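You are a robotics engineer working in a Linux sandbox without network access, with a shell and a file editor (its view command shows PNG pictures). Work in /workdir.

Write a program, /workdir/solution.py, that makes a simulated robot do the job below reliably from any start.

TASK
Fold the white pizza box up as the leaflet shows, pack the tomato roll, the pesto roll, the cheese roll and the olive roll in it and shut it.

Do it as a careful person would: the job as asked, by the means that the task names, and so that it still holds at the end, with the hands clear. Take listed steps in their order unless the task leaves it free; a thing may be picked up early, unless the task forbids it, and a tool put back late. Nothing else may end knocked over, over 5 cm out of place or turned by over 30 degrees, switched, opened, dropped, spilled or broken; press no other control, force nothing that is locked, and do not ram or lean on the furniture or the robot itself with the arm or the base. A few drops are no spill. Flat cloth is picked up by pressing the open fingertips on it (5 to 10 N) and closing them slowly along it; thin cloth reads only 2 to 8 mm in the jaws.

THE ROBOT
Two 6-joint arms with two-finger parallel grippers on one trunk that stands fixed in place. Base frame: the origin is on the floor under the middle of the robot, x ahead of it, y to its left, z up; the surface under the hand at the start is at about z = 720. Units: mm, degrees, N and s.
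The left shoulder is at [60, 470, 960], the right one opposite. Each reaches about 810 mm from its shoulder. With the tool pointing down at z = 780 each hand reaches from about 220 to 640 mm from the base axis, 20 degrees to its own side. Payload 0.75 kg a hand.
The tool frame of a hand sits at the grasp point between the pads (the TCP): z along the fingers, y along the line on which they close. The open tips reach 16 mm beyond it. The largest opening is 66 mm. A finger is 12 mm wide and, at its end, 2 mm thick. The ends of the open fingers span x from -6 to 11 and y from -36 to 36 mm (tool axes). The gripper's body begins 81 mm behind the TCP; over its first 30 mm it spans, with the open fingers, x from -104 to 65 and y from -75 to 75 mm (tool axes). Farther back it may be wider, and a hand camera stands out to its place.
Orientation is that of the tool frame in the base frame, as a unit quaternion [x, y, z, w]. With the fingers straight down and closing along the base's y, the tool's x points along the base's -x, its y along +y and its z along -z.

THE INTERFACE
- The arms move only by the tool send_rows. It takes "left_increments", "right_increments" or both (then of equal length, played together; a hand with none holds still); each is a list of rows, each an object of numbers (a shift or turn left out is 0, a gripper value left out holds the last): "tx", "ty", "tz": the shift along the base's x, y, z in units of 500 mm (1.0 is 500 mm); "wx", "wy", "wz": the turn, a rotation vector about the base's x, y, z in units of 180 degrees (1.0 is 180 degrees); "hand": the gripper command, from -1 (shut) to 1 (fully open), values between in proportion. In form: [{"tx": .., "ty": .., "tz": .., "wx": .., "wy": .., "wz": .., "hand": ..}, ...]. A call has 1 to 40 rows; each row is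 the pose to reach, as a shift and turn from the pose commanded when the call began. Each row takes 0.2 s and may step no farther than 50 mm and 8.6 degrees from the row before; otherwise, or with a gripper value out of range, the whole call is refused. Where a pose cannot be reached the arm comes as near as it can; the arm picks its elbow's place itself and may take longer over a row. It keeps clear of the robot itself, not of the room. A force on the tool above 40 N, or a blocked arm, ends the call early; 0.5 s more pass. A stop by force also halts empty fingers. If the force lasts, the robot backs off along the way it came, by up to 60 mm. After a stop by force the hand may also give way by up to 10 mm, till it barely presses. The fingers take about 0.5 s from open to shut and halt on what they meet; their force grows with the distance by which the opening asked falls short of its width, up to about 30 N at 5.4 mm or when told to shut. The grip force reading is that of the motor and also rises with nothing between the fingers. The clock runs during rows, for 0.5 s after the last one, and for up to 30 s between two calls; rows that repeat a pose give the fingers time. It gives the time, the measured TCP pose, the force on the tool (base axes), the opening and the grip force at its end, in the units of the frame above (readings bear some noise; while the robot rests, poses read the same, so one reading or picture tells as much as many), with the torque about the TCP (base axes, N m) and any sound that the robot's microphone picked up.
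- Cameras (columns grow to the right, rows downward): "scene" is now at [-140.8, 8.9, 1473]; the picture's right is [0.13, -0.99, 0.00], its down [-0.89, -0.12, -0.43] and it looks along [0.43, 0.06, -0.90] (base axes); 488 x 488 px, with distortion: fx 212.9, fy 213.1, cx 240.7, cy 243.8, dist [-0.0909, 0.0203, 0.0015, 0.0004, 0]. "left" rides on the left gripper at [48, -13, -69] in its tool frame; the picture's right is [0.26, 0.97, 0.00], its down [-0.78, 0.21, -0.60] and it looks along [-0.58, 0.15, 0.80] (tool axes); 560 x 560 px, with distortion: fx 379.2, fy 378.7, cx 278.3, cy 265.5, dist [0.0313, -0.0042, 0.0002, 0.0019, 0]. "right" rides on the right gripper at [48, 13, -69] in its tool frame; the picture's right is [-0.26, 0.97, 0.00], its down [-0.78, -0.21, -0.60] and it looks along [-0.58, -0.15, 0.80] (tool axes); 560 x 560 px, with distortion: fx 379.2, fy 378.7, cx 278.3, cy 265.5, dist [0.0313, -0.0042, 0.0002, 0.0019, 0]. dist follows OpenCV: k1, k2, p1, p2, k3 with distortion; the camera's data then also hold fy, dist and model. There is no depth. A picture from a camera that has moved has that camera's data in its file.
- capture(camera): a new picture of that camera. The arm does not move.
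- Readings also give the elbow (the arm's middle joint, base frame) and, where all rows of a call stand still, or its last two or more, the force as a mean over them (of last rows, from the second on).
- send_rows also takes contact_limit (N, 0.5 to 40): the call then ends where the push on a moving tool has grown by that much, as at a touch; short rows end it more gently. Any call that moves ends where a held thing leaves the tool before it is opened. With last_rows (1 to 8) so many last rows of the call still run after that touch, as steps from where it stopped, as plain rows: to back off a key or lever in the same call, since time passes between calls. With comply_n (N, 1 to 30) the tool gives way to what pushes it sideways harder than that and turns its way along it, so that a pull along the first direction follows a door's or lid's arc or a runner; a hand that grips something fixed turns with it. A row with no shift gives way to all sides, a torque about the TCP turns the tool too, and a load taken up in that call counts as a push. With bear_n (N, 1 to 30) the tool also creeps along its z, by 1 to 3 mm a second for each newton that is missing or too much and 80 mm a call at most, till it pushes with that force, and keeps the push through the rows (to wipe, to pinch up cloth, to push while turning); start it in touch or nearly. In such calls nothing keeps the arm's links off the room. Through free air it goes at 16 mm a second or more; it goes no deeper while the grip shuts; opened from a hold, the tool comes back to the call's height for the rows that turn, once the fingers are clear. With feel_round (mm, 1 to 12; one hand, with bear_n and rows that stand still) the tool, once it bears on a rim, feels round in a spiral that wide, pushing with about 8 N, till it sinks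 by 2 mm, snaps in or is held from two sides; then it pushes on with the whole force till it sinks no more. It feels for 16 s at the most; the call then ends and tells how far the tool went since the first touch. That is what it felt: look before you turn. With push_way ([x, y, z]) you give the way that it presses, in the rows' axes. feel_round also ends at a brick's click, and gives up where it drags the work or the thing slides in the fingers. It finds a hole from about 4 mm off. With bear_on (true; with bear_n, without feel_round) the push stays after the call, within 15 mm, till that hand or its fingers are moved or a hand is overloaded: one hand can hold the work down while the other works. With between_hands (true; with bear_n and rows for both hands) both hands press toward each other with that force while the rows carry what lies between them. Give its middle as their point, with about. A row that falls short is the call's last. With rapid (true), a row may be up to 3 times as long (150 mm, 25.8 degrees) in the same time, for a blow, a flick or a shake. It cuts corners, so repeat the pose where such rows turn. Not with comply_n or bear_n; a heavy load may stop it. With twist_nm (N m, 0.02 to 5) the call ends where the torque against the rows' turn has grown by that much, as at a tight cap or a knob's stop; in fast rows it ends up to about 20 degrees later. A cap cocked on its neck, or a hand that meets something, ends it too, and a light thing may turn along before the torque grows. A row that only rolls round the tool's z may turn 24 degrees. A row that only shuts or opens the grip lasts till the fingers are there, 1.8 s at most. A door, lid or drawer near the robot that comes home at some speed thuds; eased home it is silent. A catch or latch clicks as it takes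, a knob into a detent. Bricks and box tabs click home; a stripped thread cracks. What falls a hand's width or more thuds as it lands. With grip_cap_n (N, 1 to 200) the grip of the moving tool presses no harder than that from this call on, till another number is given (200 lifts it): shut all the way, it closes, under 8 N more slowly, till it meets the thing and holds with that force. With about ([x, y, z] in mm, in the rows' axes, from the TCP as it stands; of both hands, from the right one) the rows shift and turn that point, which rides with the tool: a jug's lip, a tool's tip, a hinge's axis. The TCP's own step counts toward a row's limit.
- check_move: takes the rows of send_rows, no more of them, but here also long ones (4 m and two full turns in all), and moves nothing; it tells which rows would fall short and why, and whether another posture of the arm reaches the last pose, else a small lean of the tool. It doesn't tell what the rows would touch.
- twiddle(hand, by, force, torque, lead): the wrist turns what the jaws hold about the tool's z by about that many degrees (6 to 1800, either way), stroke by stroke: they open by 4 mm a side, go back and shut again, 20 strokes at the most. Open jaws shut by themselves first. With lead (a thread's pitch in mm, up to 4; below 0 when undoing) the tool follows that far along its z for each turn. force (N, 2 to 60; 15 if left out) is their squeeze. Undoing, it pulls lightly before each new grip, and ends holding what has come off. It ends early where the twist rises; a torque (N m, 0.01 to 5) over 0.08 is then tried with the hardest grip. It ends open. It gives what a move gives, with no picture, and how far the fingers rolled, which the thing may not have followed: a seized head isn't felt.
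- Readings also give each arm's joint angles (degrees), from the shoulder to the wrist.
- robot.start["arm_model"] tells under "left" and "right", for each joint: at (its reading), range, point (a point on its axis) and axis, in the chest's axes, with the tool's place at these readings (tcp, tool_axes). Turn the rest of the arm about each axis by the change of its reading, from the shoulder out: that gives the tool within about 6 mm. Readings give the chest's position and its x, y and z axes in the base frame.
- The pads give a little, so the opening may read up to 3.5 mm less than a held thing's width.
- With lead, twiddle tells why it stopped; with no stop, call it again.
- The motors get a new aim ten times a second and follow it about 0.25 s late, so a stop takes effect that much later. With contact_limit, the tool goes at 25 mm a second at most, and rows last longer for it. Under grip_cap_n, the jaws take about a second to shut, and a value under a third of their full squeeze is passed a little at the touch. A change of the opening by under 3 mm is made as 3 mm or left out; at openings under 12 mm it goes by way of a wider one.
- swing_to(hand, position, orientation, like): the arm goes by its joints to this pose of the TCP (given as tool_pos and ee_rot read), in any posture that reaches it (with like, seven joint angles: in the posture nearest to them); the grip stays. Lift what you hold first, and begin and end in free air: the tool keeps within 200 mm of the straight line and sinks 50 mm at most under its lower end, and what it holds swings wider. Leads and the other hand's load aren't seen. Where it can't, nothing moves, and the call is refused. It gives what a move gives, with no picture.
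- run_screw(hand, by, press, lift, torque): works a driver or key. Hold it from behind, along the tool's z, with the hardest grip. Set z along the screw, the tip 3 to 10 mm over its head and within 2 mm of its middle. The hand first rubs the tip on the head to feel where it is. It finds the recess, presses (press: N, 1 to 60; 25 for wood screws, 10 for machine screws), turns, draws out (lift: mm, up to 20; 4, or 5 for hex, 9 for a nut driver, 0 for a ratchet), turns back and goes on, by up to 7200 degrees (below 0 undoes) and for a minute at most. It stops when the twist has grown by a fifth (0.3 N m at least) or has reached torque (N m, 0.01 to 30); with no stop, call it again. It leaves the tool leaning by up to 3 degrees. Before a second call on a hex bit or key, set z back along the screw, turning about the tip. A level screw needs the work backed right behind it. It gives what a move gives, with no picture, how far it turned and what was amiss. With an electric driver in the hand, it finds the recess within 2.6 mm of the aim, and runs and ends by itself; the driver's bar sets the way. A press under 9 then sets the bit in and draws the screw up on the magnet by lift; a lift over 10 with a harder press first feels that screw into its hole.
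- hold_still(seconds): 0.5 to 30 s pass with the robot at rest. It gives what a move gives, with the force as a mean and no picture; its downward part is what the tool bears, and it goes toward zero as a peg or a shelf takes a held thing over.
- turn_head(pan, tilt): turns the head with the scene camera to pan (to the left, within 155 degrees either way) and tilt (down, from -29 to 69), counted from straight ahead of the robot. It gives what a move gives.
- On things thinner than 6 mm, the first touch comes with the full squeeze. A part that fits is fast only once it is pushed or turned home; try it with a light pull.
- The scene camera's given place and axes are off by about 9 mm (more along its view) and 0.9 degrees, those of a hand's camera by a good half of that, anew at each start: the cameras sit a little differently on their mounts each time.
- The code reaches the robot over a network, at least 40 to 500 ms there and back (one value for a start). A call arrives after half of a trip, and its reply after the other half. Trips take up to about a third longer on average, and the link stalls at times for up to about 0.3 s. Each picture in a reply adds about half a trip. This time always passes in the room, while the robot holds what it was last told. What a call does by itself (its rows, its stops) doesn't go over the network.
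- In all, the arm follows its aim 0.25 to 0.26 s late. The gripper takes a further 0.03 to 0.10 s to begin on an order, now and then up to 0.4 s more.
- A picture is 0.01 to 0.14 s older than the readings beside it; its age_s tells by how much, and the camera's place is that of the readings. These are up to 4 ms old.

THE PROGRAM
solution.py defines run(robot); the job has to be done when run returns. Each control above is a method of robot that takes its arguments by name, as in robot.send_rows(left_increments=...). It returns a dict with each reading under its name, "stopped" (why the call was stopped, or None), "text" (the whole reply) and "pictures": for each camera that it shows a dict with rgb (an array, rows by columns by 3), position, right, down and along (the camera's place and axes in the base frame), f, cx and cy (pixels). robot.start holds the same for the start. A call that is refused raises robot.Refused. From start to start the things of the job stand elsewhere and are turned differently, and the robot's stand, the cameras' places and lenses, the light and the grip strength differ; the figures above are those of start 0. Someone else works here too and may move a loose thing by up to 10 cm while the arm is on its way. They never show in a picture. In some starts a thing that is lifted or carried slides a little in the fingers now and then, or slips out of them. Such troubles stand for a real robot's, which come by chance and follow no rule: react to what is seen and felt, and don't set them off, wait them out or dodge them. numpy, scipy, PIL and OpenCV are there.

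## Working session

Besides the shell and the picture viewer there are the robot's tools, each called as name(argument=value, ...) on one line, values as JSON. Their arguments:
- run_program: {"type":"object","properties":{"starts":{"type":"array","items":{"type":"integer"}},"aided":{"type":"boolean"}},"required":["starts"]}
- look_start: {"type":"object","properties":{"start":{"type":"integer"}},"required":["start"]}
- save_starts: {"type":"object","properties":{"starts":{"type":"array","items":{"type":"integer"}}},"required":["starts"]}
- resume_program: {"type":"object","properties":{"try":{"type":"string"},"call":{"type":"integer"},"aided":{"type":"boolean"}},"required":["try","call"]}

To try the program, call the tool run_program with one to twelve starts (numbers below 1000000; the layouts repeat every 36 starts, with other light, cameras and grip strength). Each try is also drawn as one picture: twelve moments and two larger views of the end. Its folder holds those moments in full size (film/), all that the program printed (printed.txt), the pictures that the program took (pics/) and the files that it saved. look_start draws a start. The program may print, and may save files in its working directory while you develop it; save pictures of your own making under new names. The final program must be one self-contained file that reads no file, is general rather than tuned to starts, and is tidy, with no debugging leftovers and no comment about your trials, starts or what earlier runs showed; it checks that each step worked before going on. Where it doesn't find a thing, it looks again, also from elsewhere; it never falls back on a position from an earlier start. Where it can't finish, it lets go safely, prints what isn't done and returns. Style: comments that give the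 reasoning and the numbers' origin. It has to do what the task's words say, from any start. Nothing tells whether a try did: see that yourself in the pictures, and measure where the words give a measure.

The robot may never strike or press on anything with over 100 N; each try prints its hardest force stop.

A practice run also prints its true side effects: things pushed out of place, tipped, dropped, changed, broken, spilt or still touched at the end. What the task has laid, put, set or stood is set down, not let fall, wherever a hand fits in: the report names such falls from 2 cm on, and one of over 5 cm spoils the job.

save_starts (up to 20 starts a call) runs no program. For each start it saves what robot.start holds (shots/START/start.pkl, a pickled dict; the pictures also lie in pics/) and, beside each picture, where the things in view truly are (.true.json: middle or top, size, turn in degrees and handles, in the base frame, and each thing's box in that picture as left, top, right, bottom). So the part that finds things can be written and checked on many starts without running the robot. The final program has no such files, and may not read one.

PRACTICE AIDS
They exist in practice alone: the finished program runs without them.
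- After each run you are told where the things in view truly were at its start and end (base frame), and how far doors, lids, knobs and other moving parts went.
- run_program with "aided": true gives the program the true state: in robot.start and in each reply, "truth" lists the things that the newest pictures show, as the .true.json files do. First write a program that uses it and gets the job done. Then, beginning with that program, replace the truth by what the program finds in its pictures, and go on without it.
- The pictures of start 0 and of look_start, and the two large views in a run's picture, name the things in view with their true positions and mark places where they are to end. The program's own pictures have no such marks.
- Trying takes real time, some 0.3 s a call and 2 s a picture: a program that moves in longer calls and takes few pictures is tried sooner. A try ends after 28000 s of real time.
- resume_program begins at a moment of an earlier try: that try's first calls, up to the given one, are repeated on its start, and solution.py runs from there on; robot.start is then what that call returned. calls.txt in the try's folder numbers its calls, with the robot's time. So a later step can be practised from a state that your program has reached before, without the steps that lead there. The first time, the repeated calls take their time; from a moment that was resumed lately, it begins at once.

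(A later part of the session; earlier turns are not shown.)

```bash
cd /workdir && cat src/e_job.py
```

```text
# ----------------------------------------------------------------------------------- the job

# To start a flap: mm behind its crease, degrees of tilt off the table, and the grip in N.
NIPS = ((12, 0.7, 15), (12, 0.3, 17), (10, 1.0, 13))
# The double front wall is a narrow wedge, and pulls the sides upright by their ears.
LOCKED = {'front wall': 90, 'wall top': 82, 'inner wall': 98,
          **{name: 89.5 for name in PANELS if name.endswith(('side', 'ear'))}}
UNROLLED = {'front wall': 50, 'wall top': 38, 'inner wall': 68}  # how it rests if its tabs won't hold
SHUT = {'back wall': 90, 'lid': 90, 'lid flap': 90}
SPRUNG = {'back wall': 52, 'lid': 52, 'lid flap': 70}  # how the creases rest if the lid won't hold
SLOTS = ((40, 38), (-40, 38), (40, -32), (-40, -32))  # (u, v) of the rolls in the box


class Job(Bench):
    """The folds. A crease springs back to three fifths of its deepest bend, 88 degrees at most."""

    attempt = 0  # counts the repeats of a stroke
    level = 0  # by how much the right hand's height reads too high at the front wall

    def fold(self, name, enough, work, stroke, *creases):
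        """Repeat a stroke until the crease is seen to rest at enough degrees."""
        for self.attempt in range(11):
            if self.box.angles[name] >= enough * (1 - 0.015 * self.attempt):
                return
            with suppress(Astray):
                self.slide(self.spot_for(work))
                stroke(name)
                self.look(self.left, name, *creases)
        if self.box.angles[name] < 0.85 * enough:
            raise GiveUp(f'the {name} does not stay folded')

    def expect(self, name, angle):
        self.box = self.box.but(angles={name: angle})

    def astride(self, name, way, tilt, out, height, gap, tip):
        """The hand across a crease on the table, tilted inward, with its inner (-1) or outer (1)
        fingertip so far out from the crease and so high over the table."""
        (origin, axes), (sense, along, lean) = self.box.crease(name), way
        return at(origin + axes @ [out, along, height - CARD / 2],
                  axes @ rx(lean) @ ry(-tilt) @ rz(-90 * sense) @ DOWN, tip * sense * gap)

    def nip(self, name):
        """Start a flat flap: one finger stands behind its crease, the other takes it by its cut
        edge, and the hand rocks up on the first."""
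        arm, angle, top = self.left, self.box.angles[name], 32
        # Both fingers hold by friction alone, so a repeat tries another balance between them.
        behind, clear, squeeze = NIPS[self.attempt % len(NIPS)]
        force = 20  # the joints' friction reads as up to 25 N more, and the robot stops at 40
        width, down = ray(angle) @ [PANELS[name].width, CARD / 2], -force * UP
        behind = min(behind, WIDE - width - 5)
        held, gap, shut = width + behind, min(WIDE, width + behind + 7), width - 5

        def standing(way, tilt, out, gap):
            return self.astride(name, way, tilt, out, CARD, gap, -1)

        def tip(which):
            origin, axes = self.box.crease(name)
            return (arm.tip(which * way[0]) - origin) @ axes

        def rock(tilts):
            return {arm: [(standing(way, tilt, out, held), shut, down) for tilt in tilts]}

        way = arm.choose(product((1, -1), (0, -15, -30, 30), [0]),
                         lambda w: [arm.above(standing(w, 0, -behind, gap), 24)]
                         + [standing(w, tilt, -behind, held) for tilt in np.linspace(0, top, 8)],
                         lambda w: abs(w[1]) / 15)
        self.land(arm, lambda: standing(way, 0, -behind, gap), gap, force)
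        # Rocking onto the outer finger shows at what tilt both of them bear.
        out, _, inner_height = tip(-1)
        self.go(arm, self.astride(name, way, -6, out + gap - 0.3, 0, gap, 1), push=down, degrees=3, rest=1)
        level = np.clip(np.degrees((tip(1)[2] - inner_height) / gap), -4.5, -1)
        # That finger would stick on the table, so it closes in a little above it. But its rounded
        # tip gets a full hold on the cut edge only when it has gone right down again.
        self.go(arm, standing(way, level + clear, out, gap), push=down, degrees=3, rest=1)
        self.go(arm, standing(way, level + clear, out, held), opening=shut, grip_cap_n=8, push=down, rest=4)
        out, held = tip(-1)[0], arm.gap
        self.play(rock([level - 0.7] * (3 if angle < 4 else 0) + [*span(level + clear, 2, 1.8)]))
        self.play(rock(span(2, top, 1.8)), grip_cap_n=squeeze)  # now the inner finger bears the whole push
        self.wait(2)
        gaps = np.linspace(arm.gap, min(WIDE, arm.gap + 12), 5)[1:]
        self.play({arm: [(standing(way, top, out, g), g, part * down)
                         for g, part in zip(gaps, (0.5, 0.2, 0, 0))]})
        self.go(arm, moved(arm.goal, 8 * UP), moved(arm.goal, 70 * UP), mm=12, free=True)

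    def sweep(self, name):
        """Get one finger under a started side and push it right over, to 150 degrees."""
        arm, start, width, goal = self.left, self.box.angles[name], PANELS[name].width, 150
        side = np.sign(PANELS[name].crease[0])

        def pose(way, angle, shift=(0, 0)):
            if angle <= 90:  # the finger's inner face bears on the flap's edge
                point = ray(angle) @ [width, CARD / 2], np.clip(width * ray(angle)[1] - 14, 4, width - 11.5)
            else:  # and then its end on the flap's face
                point = (width - 13) * ray(angle) + CARD / 2 * ray(angle - 90) + [0, CARD / 2]
            tilt = np.interp(angle, [90, 160], [-6, -8])
            return self.astride(name, way, tilt, *np.add(point, shift), gap(angle), 1)

        def gap(angle):
            return np.interp(angle, [30, 90], [56, 40])

        def waypoint(angle, share=1):
            out, up = (np.interp(angle, [start, start + 25, 100, 140], [0, 2, 4, 8]) * ray(angle + 90)
                       - np.interp(angle, [40, 60, 80, 110, 130], [2, 1, 4, 4, 0]) * ray(angle))
            return pose(way, angle), gap(angle), share * self.box.crease(name)[1] @ [out, 0, up]

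        # The side pushes back with up to 15 N. The nearer to the holding hand that push passes,
        # the less it turns the blank.
        u = np.clip(-2 * self.box.spot[2] - 30 * side, -60, 40 - 32 * side)
        self.hold(self.right, u, -135, force=16)
        way = arm.choose(product((1, -1), side * np.arange(-65, 11, 15), -side * np.array([0, 12, 24])),
                         lambda w: [pose(w, a) for a in np.linspace(start, goal + 8, 8)],
                         lambda w: side * w[1] / 2 + abs(w[2]) / 6)
        self.hover(arm, lambda: pose(way, start, (8, 75)), gap(start))
        self.go(arm, pose(way, start, (8, 0)), free=True)
        self.go(arm, pose(way, start), push=waypoint(start)[2], mm=4)
        aim = 138
        reply = self.play({arm: [waypoint(angle) for angle in span(start, aim, 5)]})
        # The crease creeps while it is held. The hand follows it, short of the robot's stop at 40 N.
        for _ in range(8):
            force = 42 if reply['stopped'] else np.linalg.norm(reply['left_contact_force'])
            # A millimetre makes 1.8 degrees; a leaning finger presses with its lower corner.
            short = (arm.pose()[0] - pose(way, goal)[0])[2] - 6 * abs(ray(way[2])[1])
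            aim = min(goal + 10, aim + min(7, 0.6 * (34 - force), 1.5 * short))
            reply = self.play({arm: [waypoint(aim)] * 9})
        self.play({arm: [waypoint(angle, (angle - 112) / (aim - 112)) for angle in span(aim, 112, 11)]})
        self.go(arm, pose(way, 90, (12, 3)), pose(way, 90, (12, 67)), mm=12, free=True)
        self.expect(name, 86)
        for end in ('front', 'back'):  # they have met the front and back walls, and bent back a little
            self.expect(name.replace('side', end + ' ear'), -14)

    def bend(self, name, grip, goal, aims, away=None):
        """Pinch a raised flap grip mm from its crease and turn it to goal degrees and back.

        The hand comes from away, or else from the flap's end; aim is its angle to that end.
        """
        arm, start, rest = self.left, self.box.angles[name], min(88, 0.6 * goal)

        def pose(way, angle):
            (sense, aim), (origin, axes) = way, self.box.crease(name)
            axes = axes @ ry(-angle)
            if away is not None:
                aim *= np.sign(away @ axes[:, 1])
            tool = axes @ rz(aim) @ [[0, 0, -1], [-sense, 0, 0], [0, sense, 0]]
            return at(origin + grip * axes[:, 0], tool)

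        def back(way, angle):
            return -50 * pose(way, angle)[1][:, 2] if away is None else away

        way = arm.choose(product((1, -1), aims),
                         lambda w: [moved(pose(w, start), back(w, start))]
                         + [pose(w, angle) for angle in np.linspace(start, goal, 12)]
                         + [moved(pose(w, rest), back(w, rest))], lambda w: abs(w[1] - aims[0]) / 2)
        self.pinch(arm, lambda: pose(way, start), back(way, start))
        self.go(arm, *(pose(way, angle) for angle in span(start, goal, 6)), mm=30, rest=1)
        self.wait(6)
        self.go(arm, *(pose(way, angle) for angle in span(goal, rest, 6)), mm=30)
        self.grip(arm, 22, rest=1)
        self.go(arm, moved(arm.goal, back(way, rest)), free=True)
        self.expect(name, rest)

    def get_ready(self):
        self.survey_box()
        self.survey_board()
        for arm in self.arms:
            self.calibrate(arm)
            self.park(arm)
        self.find_table_edge()

    def board_reach(self):
        """How far the board reaches from its middle along y."""
        return 100 * abs(ray(self.board[2])).sum()

    def make_room(self):
        self.look_at_board()
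        if self.board[1] + self.board_reach() > BOARD_LIMIT + 10:
            x = max(np.clip(self.board[0], 380, 405), self.edge + 100)
            self.slide_board(np.array([x, BOARD_LIMIT - self.board_reach(), self.board[2]]))
        self.park(self.right)

    def raise_sides(self):
        self.look(self.left)
        for side in ('far', 'near'):
            name = side + ' side'
            self.fold(name, 10, 'start ' + name, self.nip)
            self.fold(name, 83, name, self.sweep, side + ' front ear', side + ' back ear')
            self.withdraw(self.right)

    def turn_in_ears(self):
        def stroke(name):
            # The right hand holds the far corner of the inner wall for the near ears, and so on.
            self.hold(self.right, 70 if 'near' in name else -55, -175, 30)
            self.bend(name, 42, 158, (90, 80, 100, 70, 110), 65 * UP)

        for side, end in product(('near', 'far'), ('front', 'back')):
            self.fold(f'{side} {end} ear', 82, 'ears', stroke, side + ' side')
        self.withdraw(self.right)

    def start_inner_wall(self):
        self.fold('inner wall', 11, 'ears', self.nip)

    def roll_front(self):
        """Lift the front wall from below, roll it over the ears and pinch it together."""
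        arm, bent = self.right, self.box.angles['inner wall']

        def face(wall, top, inner, distance):
            return outer_face(-1, (51.1, 6.9, distance), (wall, top, inner))

        def press(wall, top, inner, distance, gap, push, below=0):
            return face(wall, top, inner, distance) - [0, below], 40, gap, push

        def straddle(top, inner, distance, height, force):
            """The rear finger on the inner wall, the front one against the front wall."""
            point = face(88, top, inner, distance)
            return point, bearing(point - [-97, height]), np.hypot(*(point - [-97, height])), (0, -force)

        def waypoints(way, steps):
            spin, side_lean = way
            return [(self.across((v, z + self.level), spin, lean, side_lean * max(0, 1 - lean / 46), gap),
                     gap, rz(self.box.spot[2]) @ [0, *push]) for (v, z), lean, gap, push in steps]

        # Each step: the rear fingertip's (v, z), the lean, the opening and the push along (v, z).
        edge = face(0, 0, bent, 49.5)
        under = min(edge[1] - 3, 9)
        # With more lean than this so low down, the hand's body would come onto the rolls.
        lift = [(edge - [12, under], 33, 0, (0, 0)), (edge - [-3, under], 33, 0, (0, 0))]
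        lift += [press(wall, 6, bent + 10, 42, 0, ray(55 - wall), share * under)
                 for wall, share in ((8, 1), (16, 1), (25, 0.9), (35, 0.7), (45, 0.4))]
        lift += [press(58, 6, bent + 10, 36, 0, (1, -1)), press(72, 6, bent + 10, 25, 10, (2, -2.5)),
                 press(82, 6, bent + 8, 20, 20, (2, -4)), press(89, 6, bent + 6, 19, 30, (1.5, -4))]
        over = [press(90, 25, 35, 17, 36, (2.5, -6)), press(90, 50, 38, 17, 38, (0, -9)),
                press(90, 68, 40, 17, 38, (-1.5, -10))]
        # Of two creases the one with more torque gives way. That has to be the wall top's, so once
        # it is started the finger backs up to a shorter lever. It gets past the ears only while the
        # front wall stands between 87 and 91 degrees, so the wall is rocked through that range.
        crease = [press(90, 55, 25, 13, 28, (0, -2)), press(90, 50, 20, 9, 22, (1, -1)),
                  press(90, 65, 30, 9, 25, (1, -9))]
        crease += [press(wall, 88, 35, 9, 32, (0, -16)) for wall in (90, 96, 80, 94, 86)]
        tuck = [straddle(90, 25, 16, 27, 5), straddle(94, 35, 24, 25, 4), straddle(95, 46, 32, 21, 3),
                straddle(95, 54, 40, 14, 3), ((-66, 12), 0, 30, (0, -2))]

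        sprung = self.box.angles['front wall'] > 30
        if sprung:  # the front finger rights the wall again, while the rear one passes over it
            lift, over = [((v, 68), 40, 50, (0, 0)) for v in (-105, -60)], over[-1:]

        self.hold(self.left, -5, 54)
        self.look(arm)
        way = arm.choose(product((0, 180), (0, 10, 20)),
                         lambda w: [pose for pose, *_ in waypoints(w, lift + over + tuck)],
                         lambda w: w[1] / 3)
        if not sprung:  # the lever needs the height more exactly than the camera gives it
            self.land(arm, lambda: self.across((-112, CARD + 1), way[0], 36), 0, 3)
            self.level = np.clip(arm.tip()[2] - TABLE - CARD - 1, -10, 10)
            self.go(arm, self.across((-140, 45), way[0], 36), free=True)
        self.hover(arm, lambda: moved(waypoints(way, lift)[0][0], 60 * UP), lift[0][2])
        self.go(arm, waypoints(way, lift)[0][0], free=True)
        self.trace(arm, waypoints(way, lift[1:]))
        self.trace(arm, waypoints(way, over), mm=3)
        for _ in range(3):
            self.trace(arm, waypoints(way, crease), mm=1.5)
            if not self.trace(arm, waypoints(way, tuck))['stopped']:  # else it has jammed on the ears
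                break
        for gap, height in ((26, 11), (20, 10), (14, 9), (0, 8)):
            middle = -95.5 + max(gap, 10) / 2, height + self.level
            self.go(arm, self.across(middle, way[0], 0, way[1]), opening=gap, rest=2)
< truncated lines 267-322 >
... UP)
                self.seat_front(way)
                for _ in range(3):
                    if not stands() or self.press_front():
                        break
                if stands() and self.clicks:
                    return
        if not stands():
            raise GiveUp('the front wall does not lock')

    def lift_lid(self, name):
        """Get under the lid's started flap and raise the back wall, which then rests a third up."""
        arm, bent = self.left, self.box.angles['lid flap']
        start = self.box.angles[name]

        def face(wall, lid, flap, distance):
            return outer_face(1, (51, 178, distance), (wall, lid, flap))

        edge = face(start, 0, bent, 41.5)
        under = min(edge[1] - 3, 9)
        steps = [(edge + [12, -under], 40), (edge + [-5, -under], 40)]
        for wall, share, distance in ((4, 1, 38), (10, 1, 38), (18, 1, 38), (28, 0.8, 38), (38, 0.5, 38),
                                      (48, 0.2, 34), (58, 0, 26), (68, 0, 14), (78, 0, 1), (86, 0, 1),
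                                      (92, 0, 1)):
            if wall > start:
                point = face(wall, min(wall, 8), bent + 2, distance) - [0, share * under]
                steps.append((point, np.interp(wall, [10, 50], [40, 55])))

        def poses(spin):
            return [self.across(point, spin, -lean) for point, lean in steps]

        self.take_front()
        spin = arm.choose((0, 180), poses)
        self.hover(arm, lambda: moved(poses(spin)[0], 70 * UP), 0)
        self.go(arm, poses(spin)[0], free=True)
        self.go(arm, poses(spin)[1], mm=5)
        self.go(arm, *poses(spin)[2:], mm=12)
        self.wait(6)
        # The lid sinks back with the fingers, which end 40 mm beyond the arc of its flap's edge.
        self.go(arm, *(self.across(point, spin, -55) for point in ((125, 238), (195, 232), (285, 240))))
        self.expect(name, 34)

    def raise_back(self):
        self.fold('lid flap', 10, 'front wall', self.nip)
        self.fold('back wall', 24, 'back wall', self.lift_lid, 'lid', 'lid flap')

    def fold_lid_flaps(self):
        def wing(name):
            self.take_front()
            self.bend(name, 33, 164, (60, 65), 75 * self.box.crease('lid flap')[1][:, 0])
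            self.expect('lid flap', 0)  # the hand has brushed it back

        def flap(name):
            self.take_front()
            self.look(self.left, name, 'back wall')
            self.bend(name, 16, 130, (0, 15, -15, 30, -30))

        for name in ('far wing', 'near wing'):
            self.fold(name, 84, name, wing, 'back wall')
        self.fold('lid flap', 70, 'rolls', flap)
        self.park(self.left)
        self.withdraw(self.right)

    def rolls_in(self, view, spot, reach, height):
        """The middle of the underside of each roll that lies on a surface of this height."""
        def surface(top):
            on_board, in_box = ((abs((top[:2] - where[:2]) @ rz(where[2])[:2, :2]) < BOARD_HALF).all()
                                for where in (self.board, self.box.spot))
            return BOARD_HEIGHT if on_board else CARD if in_box else 0

        tops = find_rolls(view, place(spot, [0, 0, height + ROLL_HEIGHT]), reach, 0.31 if height else 0.4)
        return [top - ROLL_HEIGHT * UP for _, top in tops if surface(top) == height]

    def packed_rolls(self):
        self.look(self.right)
        return self.rolls_in(self.shoot(self.right), self.box.spot, 150, CARD)

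    def loose_rolls(self):
        """The rolls on the table, else those on the board; sought farther afield if there are none."""
        def found(view, spot, reach):
            return self.rolls_in(view, spot, reach, 0) + self.rolls_in(view, spot, reach, BOARD_HEIGHT)

        rolls = found(self.look_at_board(), self.board, 260)
        for spot in (self.board, (self.board + self.box.spot) / 2):
            for view in self.views(self.right, place(spot, [0, 0, 0]), 0 if rolls else 3):
                rolls = rolls or found(view, spot, 320)
        return rolls

    def move_roll(self, source, slot, others):
        """Carry a roll to (u, v) in the box, past the other rolls; tells if it was set down."""
        arm, target = self.right, place(self.box.spot, [*slot, CARD + 1])
        rim = np.array([[*ROLL_RADIUS * ray(k), ROLL_HEIGHT] for k in range(0, 360, 15)])
        solid = np.vstack([self.box.cloud(1), board_edges(self.board)[0]]
                          + [other + rim for other in others])
        solid = solid[solid[:, 2] > TABLE + CARD + 3]

        def around(point, heading, lean, height=0):
            """The hand round a roll, its lower corner 3.5 mm above the roll's underside."""
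            axes = rz(arm.heading(point) + heading) @ ry(-lean) @ DOWN
            sink = 8.5 - 6 * ray(lean)[1]
            return at(point + (12 + height) * UP + axes[:, 2] * sink / ray(lean)[0], axes)

        @cache
        def cramp(end, heading, lean):
            """How awkward a grasp is at the source (0) or the target (1), and how near to things."""
            position, axes = pose = around((source, target)[end], heading, lean)
            apart = solid - (position + OPEN_HAND @ axes.T)[:, None]
            room = np.hypot(*apart[apart[..., 2] > -2][:, :2].T).min(initial=12)
            return arm.strain([pose, moved(pose, 65 * UP)]) + abs(heading) / 10 + (12 - room) ** 2

        # The hand keeps its lean on the way, so that the roll stays level.
        spins = range(-150, 151, 10)
        heading, lean = min(product(range(-90, 91, 10), range(0, 36, 5)),
                            key=lambda w: cramp(1, *w) + min(cramp(0, k, w[1]) for k in spins) + w[1] / 3)
        over_box = around(target, heading, lean, 62)
        spin = arm.choose(spins, lambda k: line(around(source, k, lean, 54), over_box, 40, 15),
                          lambda k: cramp(0, k, lean))
        self.move_to(arm, around(source, spin, lean, 65))
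        for reach in (25, 10):  # it may be moved while the hand is on its way
            near = [top for _, top in find_rolls(self.shoot(arm), source + ROLL_HEIGHT * UP, 60)
                    if np.hypot(*(top - source)[:2]) < reach]
            if not near:
                self.rise(arm, 40)
                raise Astray
            source = near[0] - ROLL_HEIGHT * UP
            self.go(arm, around(source, spin, lean, 25), free=True)
        self.feel_down(arm, around(source, spin, lean, 7.5))
        self.go(arm, around(source, spin, lean), mm=5, free=True)
        # Dough keeps a dent from 7 N on, and the grip overshoots a little as it touches.
        self.grip(arm, 0, 3.5, rest=6)
        carry = ((around(source, spin, lean, TABLE + 66 - source[2]), 15), (over_box, 20),
                 (around(target, heading, lean, 12), 15), (around(target, heading, lean), 4))
        for pose, mm in carry:
            if arm.gap > ROLL_RADIUS * 1.5:
                self.go(arm, pose, mm=mm, free=mm > 4, carrying=True, grip_cap_n=5)
        set_down = arm.gap > ROLL_RADIUS * 1.5
        self.grip(arm, 62, 3.5)
        self.rise(arm)
        return set_down

    def pack(self):
        set_down, tries = [], 0  # (u, v) of the rolls that were set down in the box

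        def in_box(roll):
            return ((roll - place(self.box.spot, [0, 0, 0])) @ rz(self.box.spot[2]))[:2]

        for _ in range(12):
            packed = self.packed_rolls()
            # A roll that has slipped and fallen into the box is taken up again and set down.
            packed.sort(key=lambda roll: -min((np.hypot(*(in_box(roll) - spot)) for spot in set_down),
                                              default=0))
            tries = tries + 1 if len(packed) > len(set_down) else 0
            if tries > 2:
                set_down = list(map(in_box, packed))
            fallen = len(packed) > len(set_down)
            rolls = packed if fallen else (self.loose_rolls() if len(packed) < len(ROLLS) else [])
            if not rolls:
                break
            others = packed[1:] if fallen else packed + rolls[1:]

            def crowding(slot):
                return sum(max(0, 66 - np.hypot(*(in_box(roll) - slot))) for roll in others)

            slot = min((np.add(slot, shift) for slot in SLOTS for shift in product((0, -10, 10), repeat=2)),
                       key=crowding)
            with suppress(Astray):
                if self.move_roll(rolls[0], slot, others):
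                    set_down.append(slot)
        if len(packed) < len(ROLLS):
            raise GiveUp(f'only {len(packed)} of the rolls are in the box')

    def close_lid(self):
        """The left hand pushes the lid over; the right one holds the box, then guides the flap in."""
        left, right, bent, lead = self.left, self.right, max(self.box.angles['lid'], 0), 0
        start = self.box.angles['back wall'] + bent

        def face(angle, distance):  # the back wall turns until it is upright, and then the lid
            return outer_face(1, (51, distance), (min(angle - bent, 90), max(angle - 90, bent)))

        def brace(angle):
            """One finger presses the lid near its crease, the other backs the back wall."""
            v, z = [95.5, 35] - face(angle, 50)
            return face(angle, 50) + [0, lead], bearing([v, -z]), np.hypot(v, z)

        def pushing(spin, point, lean, gap):
            return self.across(point, spin, -lean, gap=-gap), gap, NO_PUSH

        def horn(point, corner=-1):
            """The right hand with the upper (1) or lower (-1) corner of its fingers' ends at (v, z)."""
            return self.across(point - corner * 6 * ray(42), horn_spin, 42)

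        def on_flap(angle, flap):
            """On the flap's outside, 25 mm from its crease or else just over the front wall."""
            root, point = (outer_face(1, (51, 178, d), (90, angle - 90, flap)) for d in (1, 25))
            return horn(point + (root - point) * max(0, 67 - point[1]) / (root[1] - point[1]), 1)

        def lower(*angles, guided=False):
            """The soft wrist trails by up to 10 mm under the creases' load, so it is led by that."""
            nonlocal lead
            for angle in angles:
                guide = {right: [(on_flap(angle - 2, 101), 40, NO_PUSH)]} if guided else {}
                if self.play({left: [pushing(spin, *brace(angle))], **guide})['stopped']:
                    raise Astray  # the lid has jammed, and forcing it would unfold its flap
                miss = TABLE + face(angle, 50)[1] - left.tip(-ray(spin)[0])[2]
                lead = np.clip(lead + 0.7 * miss, -14, 3)

        # Once the lid's own crease is broken, only a push close to it brings the back wall along.
        lever = 166 if bent < 25 else 45
        steps = [(face(start, lever) + 25 * ray(start - 90) + [25, 0], 50, 0),
                 (face(start, lever) + 8 * ray(start - 90), 50, 0), (face(start + 8, lever), 50, 0)]
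        steps += [(face(angle, min(distance, lever)), lean, gap) for angle, distance, lean, gap in (
            (52, 166, 50, 0), (62, 160, 50, 0), (72, 150, 50, 0), (84, 135, 50, 0), (96, 118, 50, 0),
            (108, 95, 50, 25), (120, 70, 46, 50), (132, 53, 42, 66), (144, 50, 40, 66), (155, 50, 38, 62))
            if angle > start + 8]
        horn_spin = right.choose((90, -90), lambda k: [self.across((-86, z), k, 42) for z in (58, 110)])
        self.land(right, lambda: horn([-91, 54]), 40, 8)
        spin = left.choose((0, 180), lambda k: [pushing(k, *step)[0] for step in steps + [brace(180)]])
        first, behind = pushing(spin, *steps[0])[0], rz(self.box.spot[2]) @ [0, 30, 0]
        self.move_to(left, moved(first, behind + 130 * UP), 0)
        self.go(left, moved(first, behind + 10 * UP), first, free=True)
        with suppress(Astray):
            if self.trace(left, [pushing(spin, *step) for step in steps[1:]], mm=10)['stopped']:
                raise Astray
            self.go(right, horn([-91, 64]), horn([-135, 76]), mm=8)
            lower(156, 158, 160, 160)
            # The flap rests short of a right angle, and needs 7 degrees more than one to clear the wall.
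            flaps = np.linspace(max(self.box.angles['lid flap'] - 30, 30), 101, 8)
            self.go(right, moved(on_flap(158, flaps[0]), -0.6 * behind), free=True)
            self.go(right, *(on_flap(158, flap) for flap in flaps), mm=6)
            lower(160, 162, 164, 166, 168, 170, 172, 173, guided=True)
            self.go(right, horn([-115, 66]), mm=8)
            lower(175, 177, 179)
            # On its way onto the lid the hand also tips in a flap that has landed on the wall.
            self.go(right, horn([-115, 76]), horn([-74, 70]), mm=8)
            self.go(right, horn([-74, 53]), mm=4)
            self.go(right, right.goal, push=-8 * UP, rest=2)
            self.wait(10)
        # The hands leave on ways that would also clear a lid that springs up again.
        self.box = self.box.but(angles=SPRUNG)
        self.rise(left, 110)
        self.park(left)
        self.go(right, *(moved(right.goal, v * behind + z * UP) for v, z in ((-0.2, 13), (-2.5, 57))), mm=6)
        self.park(right)

    def shut(self):
        for _ in range(4):
            with suppress(Astray):
                self.slide(self.spot_for('rolls'))
                self.look(self.left, 'back wall', 'lid', 'lid flap')
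                self.close_lid()
                # Open or shut, the box has much the same outline; but the rolls show only in an
                # open one. The round print on the lid may pass for one of them.
                middle = place(self.box.spot, [0, 0, CARD + ROLL_HEIGHT])
                views = self.views(self.right, middle, 2)
                if not any(len(find_rolls(view, middle, 130)) > 1 for view in views):
                    self.box = self.box.but(angles=SHUT)
                self.look(self.left, 'lid', 'back wall', 'lid flap')
            if self.box.angles['back wall'] + self.box.angles['lid'] > 172:
                return
        raise GiveUp('the lid does not stay shut')

    def put_board_back(self):
        if self.board_home is None:
            return
        clear = self.board_home[1] + self.board_reach() + 130
        if self.box.spot[1] < clear:
            self.slide(np.array([self.box.spot[0], clear + 10, self.box.spot[2]]))
        self.park(self.left)
        self.slide_board(self.board_home)

    def steps(self):
        return (self.get_ready, self.make_room, self.raise_sides, self.turn_in_ears,
                self.start_inner_wall, self.lock_front, self.raise_back, self.fold_lid_flaps,
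                self.pack, self.shut, self.put_board_back)


def run(robot):
    job = Job(robot)
    try:
        for step in job.steps():
            step()
        print('The box is folded, packed and shut.')
    except (GiveUp, Astray, robot.Refused) as reason:
        print(f'Not done, from "{step.__name__.replace("_", " ")}" on: {reason}')
    for arm in job.arms:
        with suppress(GiveUp, robot.Refused):
            job.withdraw(arm)
```

```bash
cd /workdir && sed -n 262,325p src/e_job.py; cat src/c_food.py
```

```text
            if not self.trace(arm, waypoints(way, tuck))['stopped']:  # else it has jammed on the ears
                break
        for gap, height in ((26, 11), (20, 10), (14, 9), (0, 8)):
            middle = -95.5 + max(gap, 10) / 2, height + self.level
            self.go(arm, self.across(middle, way[0], 0, way[1]), opening=gap, rest=2)
        self.box = self.box.but(angles=LOCKED)
        return way

    def seat_front(self, way):
        """Work the inner wall's tabs to their slots, from a pinch low on the double wall."""
        def rock(cap):
            self.grip(arm, 0, cap, rest=3)
            for lean in (-3, -6, 0):
                pose = self.across((-90.5, 8 + self.level), way[0], lean, way[1])
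                self.go(arm, pose, push=-4 * UP, rest=2)

        arm = self.right
        for cap in (6, 2.5):
            self.grip(arm, 0, cap, rest=5)
        for _ in range(5):
            rock(200)
            if arm.gap < 10:  # that is, three layers of card
                break
        rock(5)
        self.grip(arm, 18, rest=3)
        self.rise(arm)

    def press_front(self):
        """Press the wall's top down level; tells if the fingers have stayed on it, 53 mm up."""
        arm = self.right
        self.park(self.left)
        spin = arm.choose((90, -90), lambda k: [self.across((-88, 55), k)])
        self.land(arm, lambda: self.across((-88, 55), spin), 60, 4)
        for force in (10, 18):
            if arm.tip()[2] > TABLE + 45:
                self.go(arm, self.across((-88, 53), spin), push=-force * UP, rest=2)
        height = arm.tip()[2] - TABLE
        self.rise(arm, 103 - height)
        return height > 45

    def lock_front(self):
        """The tabs click as they take. Without a click the wall may have unrolled again."""
        def stands():
            for arm in self.arms:
                self.withdraw(arm)
            if self.clicks:
                self.look(self.left)
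            else:
                self.look(self.left, 'front wall', 'inner wall', or_else=UNROLLED)
            if self.box.angles['front wall'] > 80:
                self.box = self.box.but(angles=LOCKED)
            return self.box.angles['front wall'] > 80

        self.clicks = 0
        for _ in range(5):
            with suppress(Astray):
                if self.box.angles['front wall'] < 80:
                    self.slide(self.spot_for('front wall'))
                    way = self.roll_front()
                else:
                    self.pinch(self.right, lambda: self.across((-90.5, 8), way[0], 0, way[1]), 70 * UP)
                self.seat_front(way)
                for _ in range(3):
                    if not stands() or self.press_front():


# ----------------------------------------------------------------------- the board and rolls

BOARD_HALF, BOARD_HEIGHT = (95.0, 100.0), 12.0
ROLL_RADIUS, ROLL_HEIGHT = 26.5, 20.0
ROLLS = ('tomato', 'pesto', 'cheese', 'olive')


def board_edges(spot):
    """Points along the board's rim, with the ways outward and along."""
    rim = np.array([(np.array([[half, t, BOARD_HEIGHT], [1, 0, 0], [0, 1, 0]]) @ rz(90 * k).T).ravel()
                    for k, half in enumerate(2 * BOARD_HALF) for t in range(-88, 89, 8)])
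    return place(spot, rim[:, :3]), rim[:, 3:6] @ rz(spot[2]).T, rim[:, 6:] @ rz(spot[2]).T


def find_board(view, near, reach):
    """How clearly the board shows, and its spot; it is so square that its yaw may be 90 degrees off."""
    # It is redder than the table. Whatever is less red than most of the picture counts as table.
    spot, table = np.array([*near[:2], 0.0]), np.median(view.reddish[view.open])
    image = 1.4 * np.clip(view.reddish, table, 2.2)
    score, spot = view.search(image, board_edges(spot), spot, reach, range(-90, 90, 5), 6)
    # Its grain and the shadows are as strong as its rim, but soft.
    image = 6 * np.clip(view.reddish, table - 0.2, 2.2)
    image -= cv2.GaussianBlur(image, (0, 0), 4)
    turns = np.add.outer((0, 90), np.linspace(-3, 3, 5)).ravel()
    return score, view.search(image, board_edges(spot), spot, 70, turns, 2.5)[1]


def find_rolls(view, middle, reach, least=0.31):
    """The rolls whose tops are level with middle: (filling, the middle of the top).

    A spiral scores 0.4 to 0.7, less if it is partly hidden. Corners score up to 0.27, and
    round things such as folds of cloth up to 0.36.
    """
    grid, rgb = view.from_above(middle, reach, 1.0)
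    # On a spiral all edges face its middle. Doubled angles make dark and light edges alike.
    smooth = cv2.GaussianBlur(np.log(rgb + 20), (0, 0), 0.8)
    slope = np.gradient(smooth, axis=0) + 1j * np.gradient(smooth, axis=1)
    facing = (slope ** 2).sum(2) / ((abs(slope) ** 2).sum(2) + 0.04 ** 2)
    x, y = np.mgrid[-27:28, -27:28]
    radius = np.hypot(x, y)
    ring = (radius > 3) & (radius < ROLL_RADIUS)
    kernel = np.exp(2j * np.arctan2(y, x)) * ring / ring.sum()
    score = sum(cv2.filter2D(part(facing), -1, part(kernel), borderType=cv2.BORDER_CONSTANT)
                for part in (np.real, np.imag))
    rolls = []
    while score.max() > least:
        top = grid[np.unravel_index(score.argmax(), score.shape)]
        distance = np.linalg.norm(grid - top, axis=2)
        colours = rgb[distance < 19] + 1
        if np.percentile(colours[:, 0] / colours[:, 2], 80) > 1.1:  # dough has more red than blue
            rolls.append((filling(colours), top))
        score[distance < 45] = 0
    return sorted(rolls, key=lambda roll: ROLLS.index(roll[0]))


def filling(colours):
    """Which roll has these colours on its top: green, black, red or only yellow with the dough."""
    red, green, _ = colours.T
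    if np.percentile(green / red, 85) > 1.08:
        return 'pesto'
    if np.percentile(red, 15) < 0.55 * np.percentile(red, 90):
        return 'olive'
    return 'tomato' if np.percentile(green / red, 15) < 0.55 else 'cheese'
```

```bash
cd /workdir && cat src/d_bench.py
```

```text
# -------------------------------------------------------------------- looking, holding, moving

# Where the box lies for each piece of work: there both hands reach it, and stay clear of each
# other, of the robot's platform and of the leaflet. The third number is how far inside the
# table's near edge its middle has to be, for the fingers to have the table under them.
SPOTS = {'start far side': (385, 225, 75), 'far side': (385, 225, 75),
         'start near side': (445, 230, 172), 'near side': (425, 230, 75),
         'ears': (412, 258, 75), 'front wall': (392, 78, 75), 'back wall': (420, 40, 75),
         'far wing': (385, 20, 50), 'near wing': (460, 20, 75), 'rolls': (420, 12, 100)}
PARKED = {side: (shoulder + [280, 0, 60], DOWN) for side, shoulder in SHOULDER.items()}
BOARD_LIMIT = -160  # at those spots the blank and the right hand need the table down to this y


class Bench(Rig):
    """The arms, and what they know of the things on the table."""

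    def __init__(self, robot):
        super().__init__(robot)
        self.box, self.board = Box((430, 200, 0)), np.array([430, -150, 0.0])  # first guesses
        self.edge = 0  # the x of the table's near edge
        self.board_home = None  # where the board stood, once it has been moved
        for arm in self.arms:
            arm.lens = View(robot.start['pictures'][arm.side], arm)  # to foresee what it would show
        self.wall_grip = None  # (spin, side lean) while the right hand pinches the front wall

    def obstacles(self):
        rolls = np.mgrid[-90:91:30, -90:91:30, 32:33].reshape(3, -1).T
        return np.vstack([self.box.cloud(), place(self.board, rolls)])

    def spot_for(self, work):
        x, y, inside = SPOTS[work]
        return np.array([max(x, self.edge + inside), y, 0])

    def make_way(self, arm, way):
        """Park the other hand if it is idle and would be close to this one at these joint angles."""
        if not arm.other.at_work() and any(arm.apart(q) < 15 for q in way if q is not None):
            self.travel(arm.other, PARKED[arm.other.side], self.obstacles(), WIDE)

    def move_to(self, arm, pose, opening=WIDE):
        for _ in range(3):
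            self.make_way(arm, self.route(arm, pose, self.obstacles()))
            self.travel(arm, pose, self.obstacles(), opening)
            if np.linalg.norm(arm.pose()[0] - pose[0]) < 30:
                return
            self.rise(arm, 40)
        raise GiveUp(f'the {arm.side} hand does not get to {pose[0].round()}')

    def park(self, arm):
        self.move_to(arm, PARKED[arm.side])

    def rise(self, arm, height=70):
        arm.goal = arm.pose()[0], arm.goal[1]
        self.make_way(arm, [inverse(arm.side, moved(arm.goal, z * UP), arm.q) for z in (0, height)])
        self.go(arm, moved(arm.goal, height * UP), free=True)

    def shoot(self, arm):
        return View(self.robot.capture(camera=arm.side)['pictures'][arm.side], arm)

    def viewpoints(self, arm, target):
        """Poses from which the hand's camera faces target: the easiest, then ever other ones."""
        obstacles, poses, costs = self.obstacles(), [], []
        margin = 40 if arm.other.at_work() else 0  # an idle hand would make way
        for heading, pitch, distance in product(range(-90, 91, 30), range(-25, 36, 15),
                                                (270, 330, 400, 480, 570, 680)):
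            axes = rz(arm.heading(target) + heading) @ ry(pitch) @ DOWN
            position = target - axes @ (arm.mount[0] + arm.mount[1][:, 2] * distance)
            # The leaflet stands at the table's far side, so the hand keeps to the near half.
            if position[0] < 480 and np.linalg.norm(obstacles - position, axis=1).min() > 90:
                poses.append((position, axes))
                costs.append(arm.strain(poses[-1:], margin) + abs(heading) / 6 + abs(pitch - 5) / 3
                             + abs(distance - 330) / 8)
        unlike = np.full(len(poses), 60.0)
        while poses and min(costs) < np.inf:
            best = int(np.argmin(costs - unlike))
            yield poses[best]
            costs[best] = np.inf
            turns = [np.linalg.norm(rotvec(axes @ poses[best][1].T)) for _, axes in poses]
            unlike = np.minimum(unlike, turns)

    def view_from(self, arm, pose):
        with suppress(GiveUp):  # a picture from as near as the hand gets may do as well
            self.move_to(arm, pose)
        return self.shoot(arm)

    def views(self, arm, target, count):
        return (self.view_from(arm, pose) for pose in islice(self.viewpoints(arm, target), count))

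    def head_views(self):
        for arm in self.arms:
            self.withdraw(arm)
        for pan in (None, 0, 30, -30):
            if pan is not None:
                self.robot.turn_head(pan=pan, tilt=60)
            yield View(self.robot.capture(camera='scene')['pictures']['scene'])

    def survey_box(self):
        """Find the box roughly, with the head's camera."""
        box = self.box.but((430, 200, 0))
        for view in self.head_views():
            score, spot = view.search(view.white, view.box_edges(box), box.spot, 260, range(-60, 61, 4), 11)
            if score > 0.35:
                self.box = box.but(view.fit(box.but(spot), reaches=(3, 2))[0].spot)
                return
        raise GiveUp('the box is not to be seen')

    def survey_board(self):
        best = 0, None
        for view in self.head_views():
            best = max(best, find_board(view, (430, -150), 240), key=lambda b: b[0])
            if best[0] > 0.55:  # other things score up to 0.5
                break
        self.board = best[1]

    def find_table_edge(self):
        """The nearest line along y from which on the head's picture is a third brighter."""
        view = View(self.robot.capture(camera='scene')['pictures']['scene'])
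        # That camera is off by up to 25 mm on the table; the box, whose spot is known, shows by how much.
        seen = view.search(view.white, view.box_edges(self.box), self.box.spot, 44, range(-4, 5, 2), 4)[1]
        off = np.clip(seen[0] - self.box.spot[0], -25, 25)
        grid, rgb = view.from_above(np.array([420 + off, 200, TABLE]), 400, 4)
        brightness, x = np.log(rgb[..., 0] + 10), grid[:-3, 0, 0] + 6 - off
        rise = np.median(brightness[3:] - brightness[:-3], 1)
        self.edge = x[(rise > 0.3) & (x < self.box.spot[0] - 80) & (x < 400)].max(initial=0)

    def calibrate(self, arm):
        """Find an arm's errors from seven pictures of the card that lies flat.

        An error at the waist turns all that an arm sees alike. It shows only when the right arm
        is brought to agree with the left one about the box's spot, and then for both of them.
        """
        # The joints read up to a few degrees wrong, the wrist's most. The camera sits some
        # millimetres off on its mount, most along its view, and half a degree askew.
        usual = np.array([1, 1, 1, 3, 3, 3, 4, 4, 7, 0.5, 0.5, 0.5])
        doubt = np.array([40, 40, 10] if arm is self.left else [2, 2, 0.4])

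        def misses(x):
            errors, spot, left_waist = x[:12], x[12:15], x[15]
            swing, shoulder = self.left.errors[0] - left_waist, SHOULDER['left'] * [1, 1, 0]
            known = shoulder + rz(swing) @ (self.box.spot - shoulder) + swing * UP
            return np.concatenate([errors / usual, (spot - known) / doubt, [left_waist]] + [
                0.5 * ((view.pixels(place(spot, points), view.corrected(errors)) - pixels) * normals).sum(1)
                for view, points, pixels, normals in seen])

        for _ in range(3):
            seen, x = [], np.r_[arm.errors, self.box.spot, self.left.errors[0]]
            for view in self.views(arm, place(self.box.spot, [0, -20, 0]), 7):
                arm.lens.open |= view.open  # only the fingers are dark in every picture
                view.camera, box = view.corrected(x[:12]), self.box.but(x[12:15])
                view.align(box)
                box, (points, pixels, normals), counts = view.fit(box, (), (20, 10, 5, 3), 3, 15)
                flat = points[:, 2] < TABLE + CARD + 1
                if flat.sum() > 40 and counts[0].sum() > 0.5 * counts[1].sum():
                    points = (points - place(box.spot, [0, 0, 0])) @ rz(box.spot[2])
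                    seen.append((view, points[flat], pixels[flat], normals[flat]))
                    x = least_squares(misses, x, max_nfev=8).x
            if len(seen) >= 4 and np.percentile(abs(misses(x)), 90) < 2 and abs(misses(x)[12:15]).max() < 8:
                self.left.errors[0] = x[15]
                arm.errors, self.box = x[:12], self.box.but(x[12:15])
                for each in self.arms:
                    each.goal = forward(each.side, each.aim + each.errors[:6])
                return
            # The pictures disagree: the box has been moved between them.
            self.survey_box() if arm is self.left else self.look(self.left)
        raise GiveUp(f'the {arm.side} camera does not show the box clearly')

    def look(self, arm, *creases, or_else=None):
        """Measure the box's spot and these creases with a hand's camera; the first has to show.

        The creases may also have the angles or_else, instead of those expected.
        """
        def vagueness(pose):
            arm.lens.camera = pose[0] + pose[1] @ arm.mount[0], pose[1] @ arm.mount[1]
            return arm.lens.vagueness(self.box, creases[:1])

        for _ in range(2):
            middle, crease = (self.box.crease(name)[0] for name in ('floor', (creases + ('floor',))[0]))
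            poses = list(islice(self.viewpoints(arm, 0.3 * middle + 0.7 * crease), 12))
            # The easier viewpoints come first, and get a start of 8 % each.
            for k in np.argsort([vagueness(pose) * 1.08 ** k for k, pose in enumerate(poses)])[:3]:
                view = self.view_from(arm, poses[k])
                guesses = [self.box, self.box.but(angles=or_else)] if or_else else [self.box]
                for reach in (20, 130):
                    fits = [view.locate(guess, creases, reach) for guess in guesses]
                    share, box = max(fits, key=lambda b: b[0])
                    if share > 0.6:
                        self.box = box
                        return
            self.survey_box()
        raise GiveUp(f'the {(creases + ("box",))[0]} is not to be seen')

    def look_at_board(self):
        """One clear picture of the board will do, or two dim ones that agree."""
        spots = []
        for _ in range(3):
            for view in self.views(self.right, place(self.board, [0, 0, BOARD_HEIGHT]), 3):
                score, spot = find_board(view, self.board, 140)
                if score > 0.55 or score > 0.35 and any(np.hypot(*(spot - old)[:2]) < 15 for old in spots):
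                    self.board = spot
                    return view
                spots.append(spot)
            self.survey_board()
        raise GiveUp('the board is not to be seen')

    def hover(self, arm, pose_of, opening):
        """Come to pose_of(), and see from there that the box is still where it was."""
        self.move_to(arm, pose_of(), opening)
        box, _, (found, sought) = self.shoot(arm).fit(self.box, (), (14, 7, 4), 4)
        if found.sum() > max(15, 0.4 * sought.sum()):
            self.box = self.box.but(box.spot)
        elif sought.sum() > 20:
            before = self.box.spot
            self.look(arm)
            if np.hypot(*(self.box.spot - before)[:2]) > 10:
                raise Astray
            self.move_to(arm, pose_of(), opening)

    def land(self, arm, pose_of, opening, force):
        """Set the fingers down on the box at pose_of() and press with that force."""
        self.hover(arm, lambda: moved(arm.above(pose_of(), 24), 45 * UP), opening)
        self.go(arm, arm.above(pose_of(), 24), free=True)
        self.touch_down(arm, pose_of(), force)

    def feel_down(self, arm, pose):
        """Lower the fingers to 9 mm under the rolls' tops; one in their way gets 5 N at most."""
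        self.go(arm, pose, mm=5, free=True)
        if arm.pose()[0][2] > pose[0][2] + 5:
            self.rise(arm)
            raise Astray

    def touch_down(self, arm, pose, force):
        self.go(arm, arm.above(pose, 7), mm=8, free=True)
        self.go(arm, pose, push=-2 * UP, mm=4)
        # The push counts from the height at which the fingers have come to rest.
        self.go(arm, moved(pose, (arm.pose()[0] - pose[0]) * UP), push=-force * UP, rest=1)

    def pinning(self, arm, u, v):
        """The pose that pins the card down at (u, v), leaning out of the other hand's way.

        If that is out of reach, it is a little nearer to the robot.
        """
        def pose(way):
            point = place(self.box.spot, [u - way[2], v, CARD])
            return leaning(point, arm.heading(point) + way[0], way[1])

        return pose(arm.choose(product((0, -25, 25), range(0, 43, 3), (0, 12, 30)),
                               lambda w: [arm.above(pose(w), 24), pose(w)],
                               lambda w: abs(w[0]) + abs(w[1] - 35) / 2 + 10 * w[2]))

    def hold(self, arm, u, v, opening=WIDE, force=10):
        if arm.push.any():
            if np.linalg.norm(arm.tip() - place(self.box.spot, [u, v, CARD])) < 15:
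                return
            self.rise(arm)
        self.land(arm, lambda: self.pinning(arm, u, v), opening, force)

    def withdraw(self, arm):
        """Let go of the box and get out of the way."""
        if arm is self.right:
            self.wall_grip = None
        if arm.opening == 0:
            self.grip(arm, 30, rest=1)
        if arm.at_work():
            self.rise(arm)
        self.park(arm)

    def across(self, point, spin, lean=0, side_lean=0, gap=0, spot=None):
        """The hand over the box's middle line, with its body leaning toward the front by lean.

        With a spin of 0 or 180 it closes along v, and a gap puts the rear fingertip (below 0,
        the front one) on the point (v, z); with 90 or -90 it closes along u.
        """
        spot = self.box.spot if spot is None else spot
        axes = rz(spot[2]) @ rx(lean) @ ry(-side_lean) @ rz(spin) @ DOWN
        return at(place(spot, [0, *point]), axes, gap * ray(spin)[0])

    def slide(self, spot):
        """Bring the box to a spot. It can be turned only by a wall, and else keeps its yaw."""
        angles = self.box.angles
        for attempt in range(5):
            off, shut = self.box.spot - spot, angles['lid'] > 75
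            by_wall = angles['far side'] > 70 and max(spot[0], self.box.spot[0]) < 485 and not shut
            if np.hypot(*off[:2]) < 10 + 3 * attempt and (abs(off[2]) < 3 + attempt or not by_wall):
                return
            with suppress(Astray):
                if not by_wall:
                    self.drag_box(spot, [0, 45, 54] if shut else [0, 40, CARD], 7 + attempt)
                elif angles['front wall'] > 80:
                    self.carry_by_front(spot)
                else:
                    self.carry_by_side(spot)
                self.look(self.left)
        raise GiveUp('the box does not slide')

    def drag(self, arm, start, end, force, mm):
        """Fingers grip better than the table does, so what they press on comes along."""
        shift = (end[0] - start[0]) * [1, 1, 0]
        pull = 0.4 * shift / max(np.linalg.norm(shift), 1)
        self.go(arm, moved(end, arm.goal[0] - start[0]), mm=mm, push=force * (pull - UP))
        self.rise(arm)

    def drag_box(self, goal, point, force):
        def pose(spin):
            return at(place(self.box.spot, point), rz(self.box.spot[2] + spin) @ DOWN)

        def shift():
            return np.append(goal[:2] - self.box.spot[:2], 0)

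        arm = self.left
        self.withdraw(self.right)
        spin = arm.choose(range(0, 360, 30),
                          lambda k: [arm.above(pose(k), 24), pose(k), moved(pose(k), shift())])
        self.land(arm, lambda: pose(spin), WIDE, force)
        self.drag(arm, pose(spin), moved(pose(spin), shift()), force, 10)
        self.box = self.box.but(self.box.spot + shift())

    def carry_by_side(self, spot):
        def pose(where, way):
            out, spin, v, lean = way
            axes = rz(where[2]) @ ry(4 * out) @ rx(lean) @ rz(spin) @ DOWN
            return at(place(where, [101 * out, v, 28]), axes)

        arm = self.left
        self.withdraw(self.right)
        sides = [out for out, name in ((-1, 'near side'), (1, 'far side')) if self.box.angles[name] > 70]
        way = arm.choose(product(sides, (90, -90), (-60, 0, 60), range(-30, 31, 15)),
                         lambda w: [pose(where, w) for where in np.linspace(self.box.spot, spot, 3)],
                         lambda w: abs(w[3]) + abs(w[2]) / 20)
        self.pinch(arm, lambda: pose(self.box.spot, way), 70 * UP)
        self.go(arm, pose(spot, way), degrees=4, rest=1)
        self.box = self.box.but(spot)
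        self.grip(arm, 30, rest=1)
        self.rise(arm)

    def pinch(self, arm, pose_of, away):
        """Shut the fingers on upright card at pose_of(), coming from away."""
        self.hover(arm, lambda: moved(pose_of(), away), 44)
        self.go(arm, pose_of(), free=True)
        self.grip(arm, 0)

    def take_front(self):
        """Pinch the double front wall, in a way that reaches all the spots for the lid's folds."""
        def pose(way, spot=None):
            return self.across((-90.5, 34), way[0], 0, way[1], spot=spot)

        if not self.wall_grip:
            spots = self.box.spot, self.spot_for('far wing'), self.spot_for('near wing')
            way = self.right.choose(product((0, 180), range(0, 31, 10)),
                                    lambda w: [pose(w, spot) for spot in spots],
                                    lambda w: w[1] / 5)
            self.pinch(self.right, lambda: pose(way), 70 * UP)
            self.wall_grip = way

    def carry_by_front(self, spot):
        self.take_front()
        spin, side_lean = self.wall_grip
        pose = self.across((-90.5, 33.5), spin, 0, side_lean, spot=spot)
        self.go(self.right, pose, mm=12, degrees=4, rest=1)
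        self.box = self.box.but(spot)

    def slide_board(self, goal):
        for attempt in range(7):
            view = self.look_at_board()
            if np.hypot(*(self.board - goal)[:2]) < 14 + 3 * attempt:
                return
            with suppress(Astray):
                self.drag_board(goal, view, (10, 8, 12)[attempt % 3])
        raise GiveUp('the board does not slide')

    def drag_board(self, goal, view, force):
        """Drag the board to a spot, with the shut fingers pressed on it between the rolls."""
        arm, middle = self.right, place(self.board, [0, 0, BOARD_HEIGHT])
        shift = 1.04 * np.append((goal - self.board)[:2], 0)  # the fingers creep by that much
        tops = [top for _, top in find_rolls(view, middle + ROLL_HEIGHT * UP, 140)]
        # The board swings round till its middle trails the fingers, and that is how it is steered.
        spin, heading = ((goal - self.board)[2] + 45) % 90 - 45, arm.heading(middle + shift / 2)
        steering = rz(bearing(shift) - spin)
        ahead = middle + 30 * steering[:, 0]

        def reach(shares):
            """The largest of these shares of the way that the hand reaches, and its lean there."""
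            return arm.choose(product(shares, range(0, 41, 5)),
                              lambda w: [leaning(ahead + w[0] * shift + [10, 10, z], heading, w[1])
                                         for z in (0, 80)], lambda w: w[1] / 2 - 1000 * w[0])

        (_, lean), (share, last_lean) = reach([0]), reach([1, 0.9, 0.8, 0.6])

        def crowding(point):
            fingers = point[:2] - np.outer([0, ROLL_HEIGHT * np.tan(np.radians(lean))], ray(heading))
            return sum(max(0, ROLL_RADIUS + 22 - np.hypot(*(top[:2] - fingers).T).min()) for top in tops)

        point = min(place(self.board, np.mgrid[-60:61:3, -60:61:3, 12:13].reshape(3, -1).T),
                    key=lambda p: 20 * crowding(p) + abs((p - ahead) @ steering) @ [1, 4, 0])
        pose = leaning(point, heading, lean)
        self.move_to(arm, moved(pose, 80 * UP))
        for height in (65, 30):  # the board or a roll may be moved while the hand is on its way
            self.go(arm, arm.above(pose, height), free=True)
            tops = [top for _, top in find_rolls(self.shoot(arm), point + ROLL_HEIGHT * UP, 110)]
            if crowding(point) > 10:
                self.rise(arm)
                raise Astray
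        self.grip(arm, 0)
        self.feel_down(arm, arm.above(pose, 11))
        if self.board_home is None:
            self.board_home = self.board
        self.touch_down(arm, pose, force)
        self.drag(arm, pose, leaning(point + share * shift, heading + spin, last_lean), force, 8)
        self.board = self.board + share * shift
```

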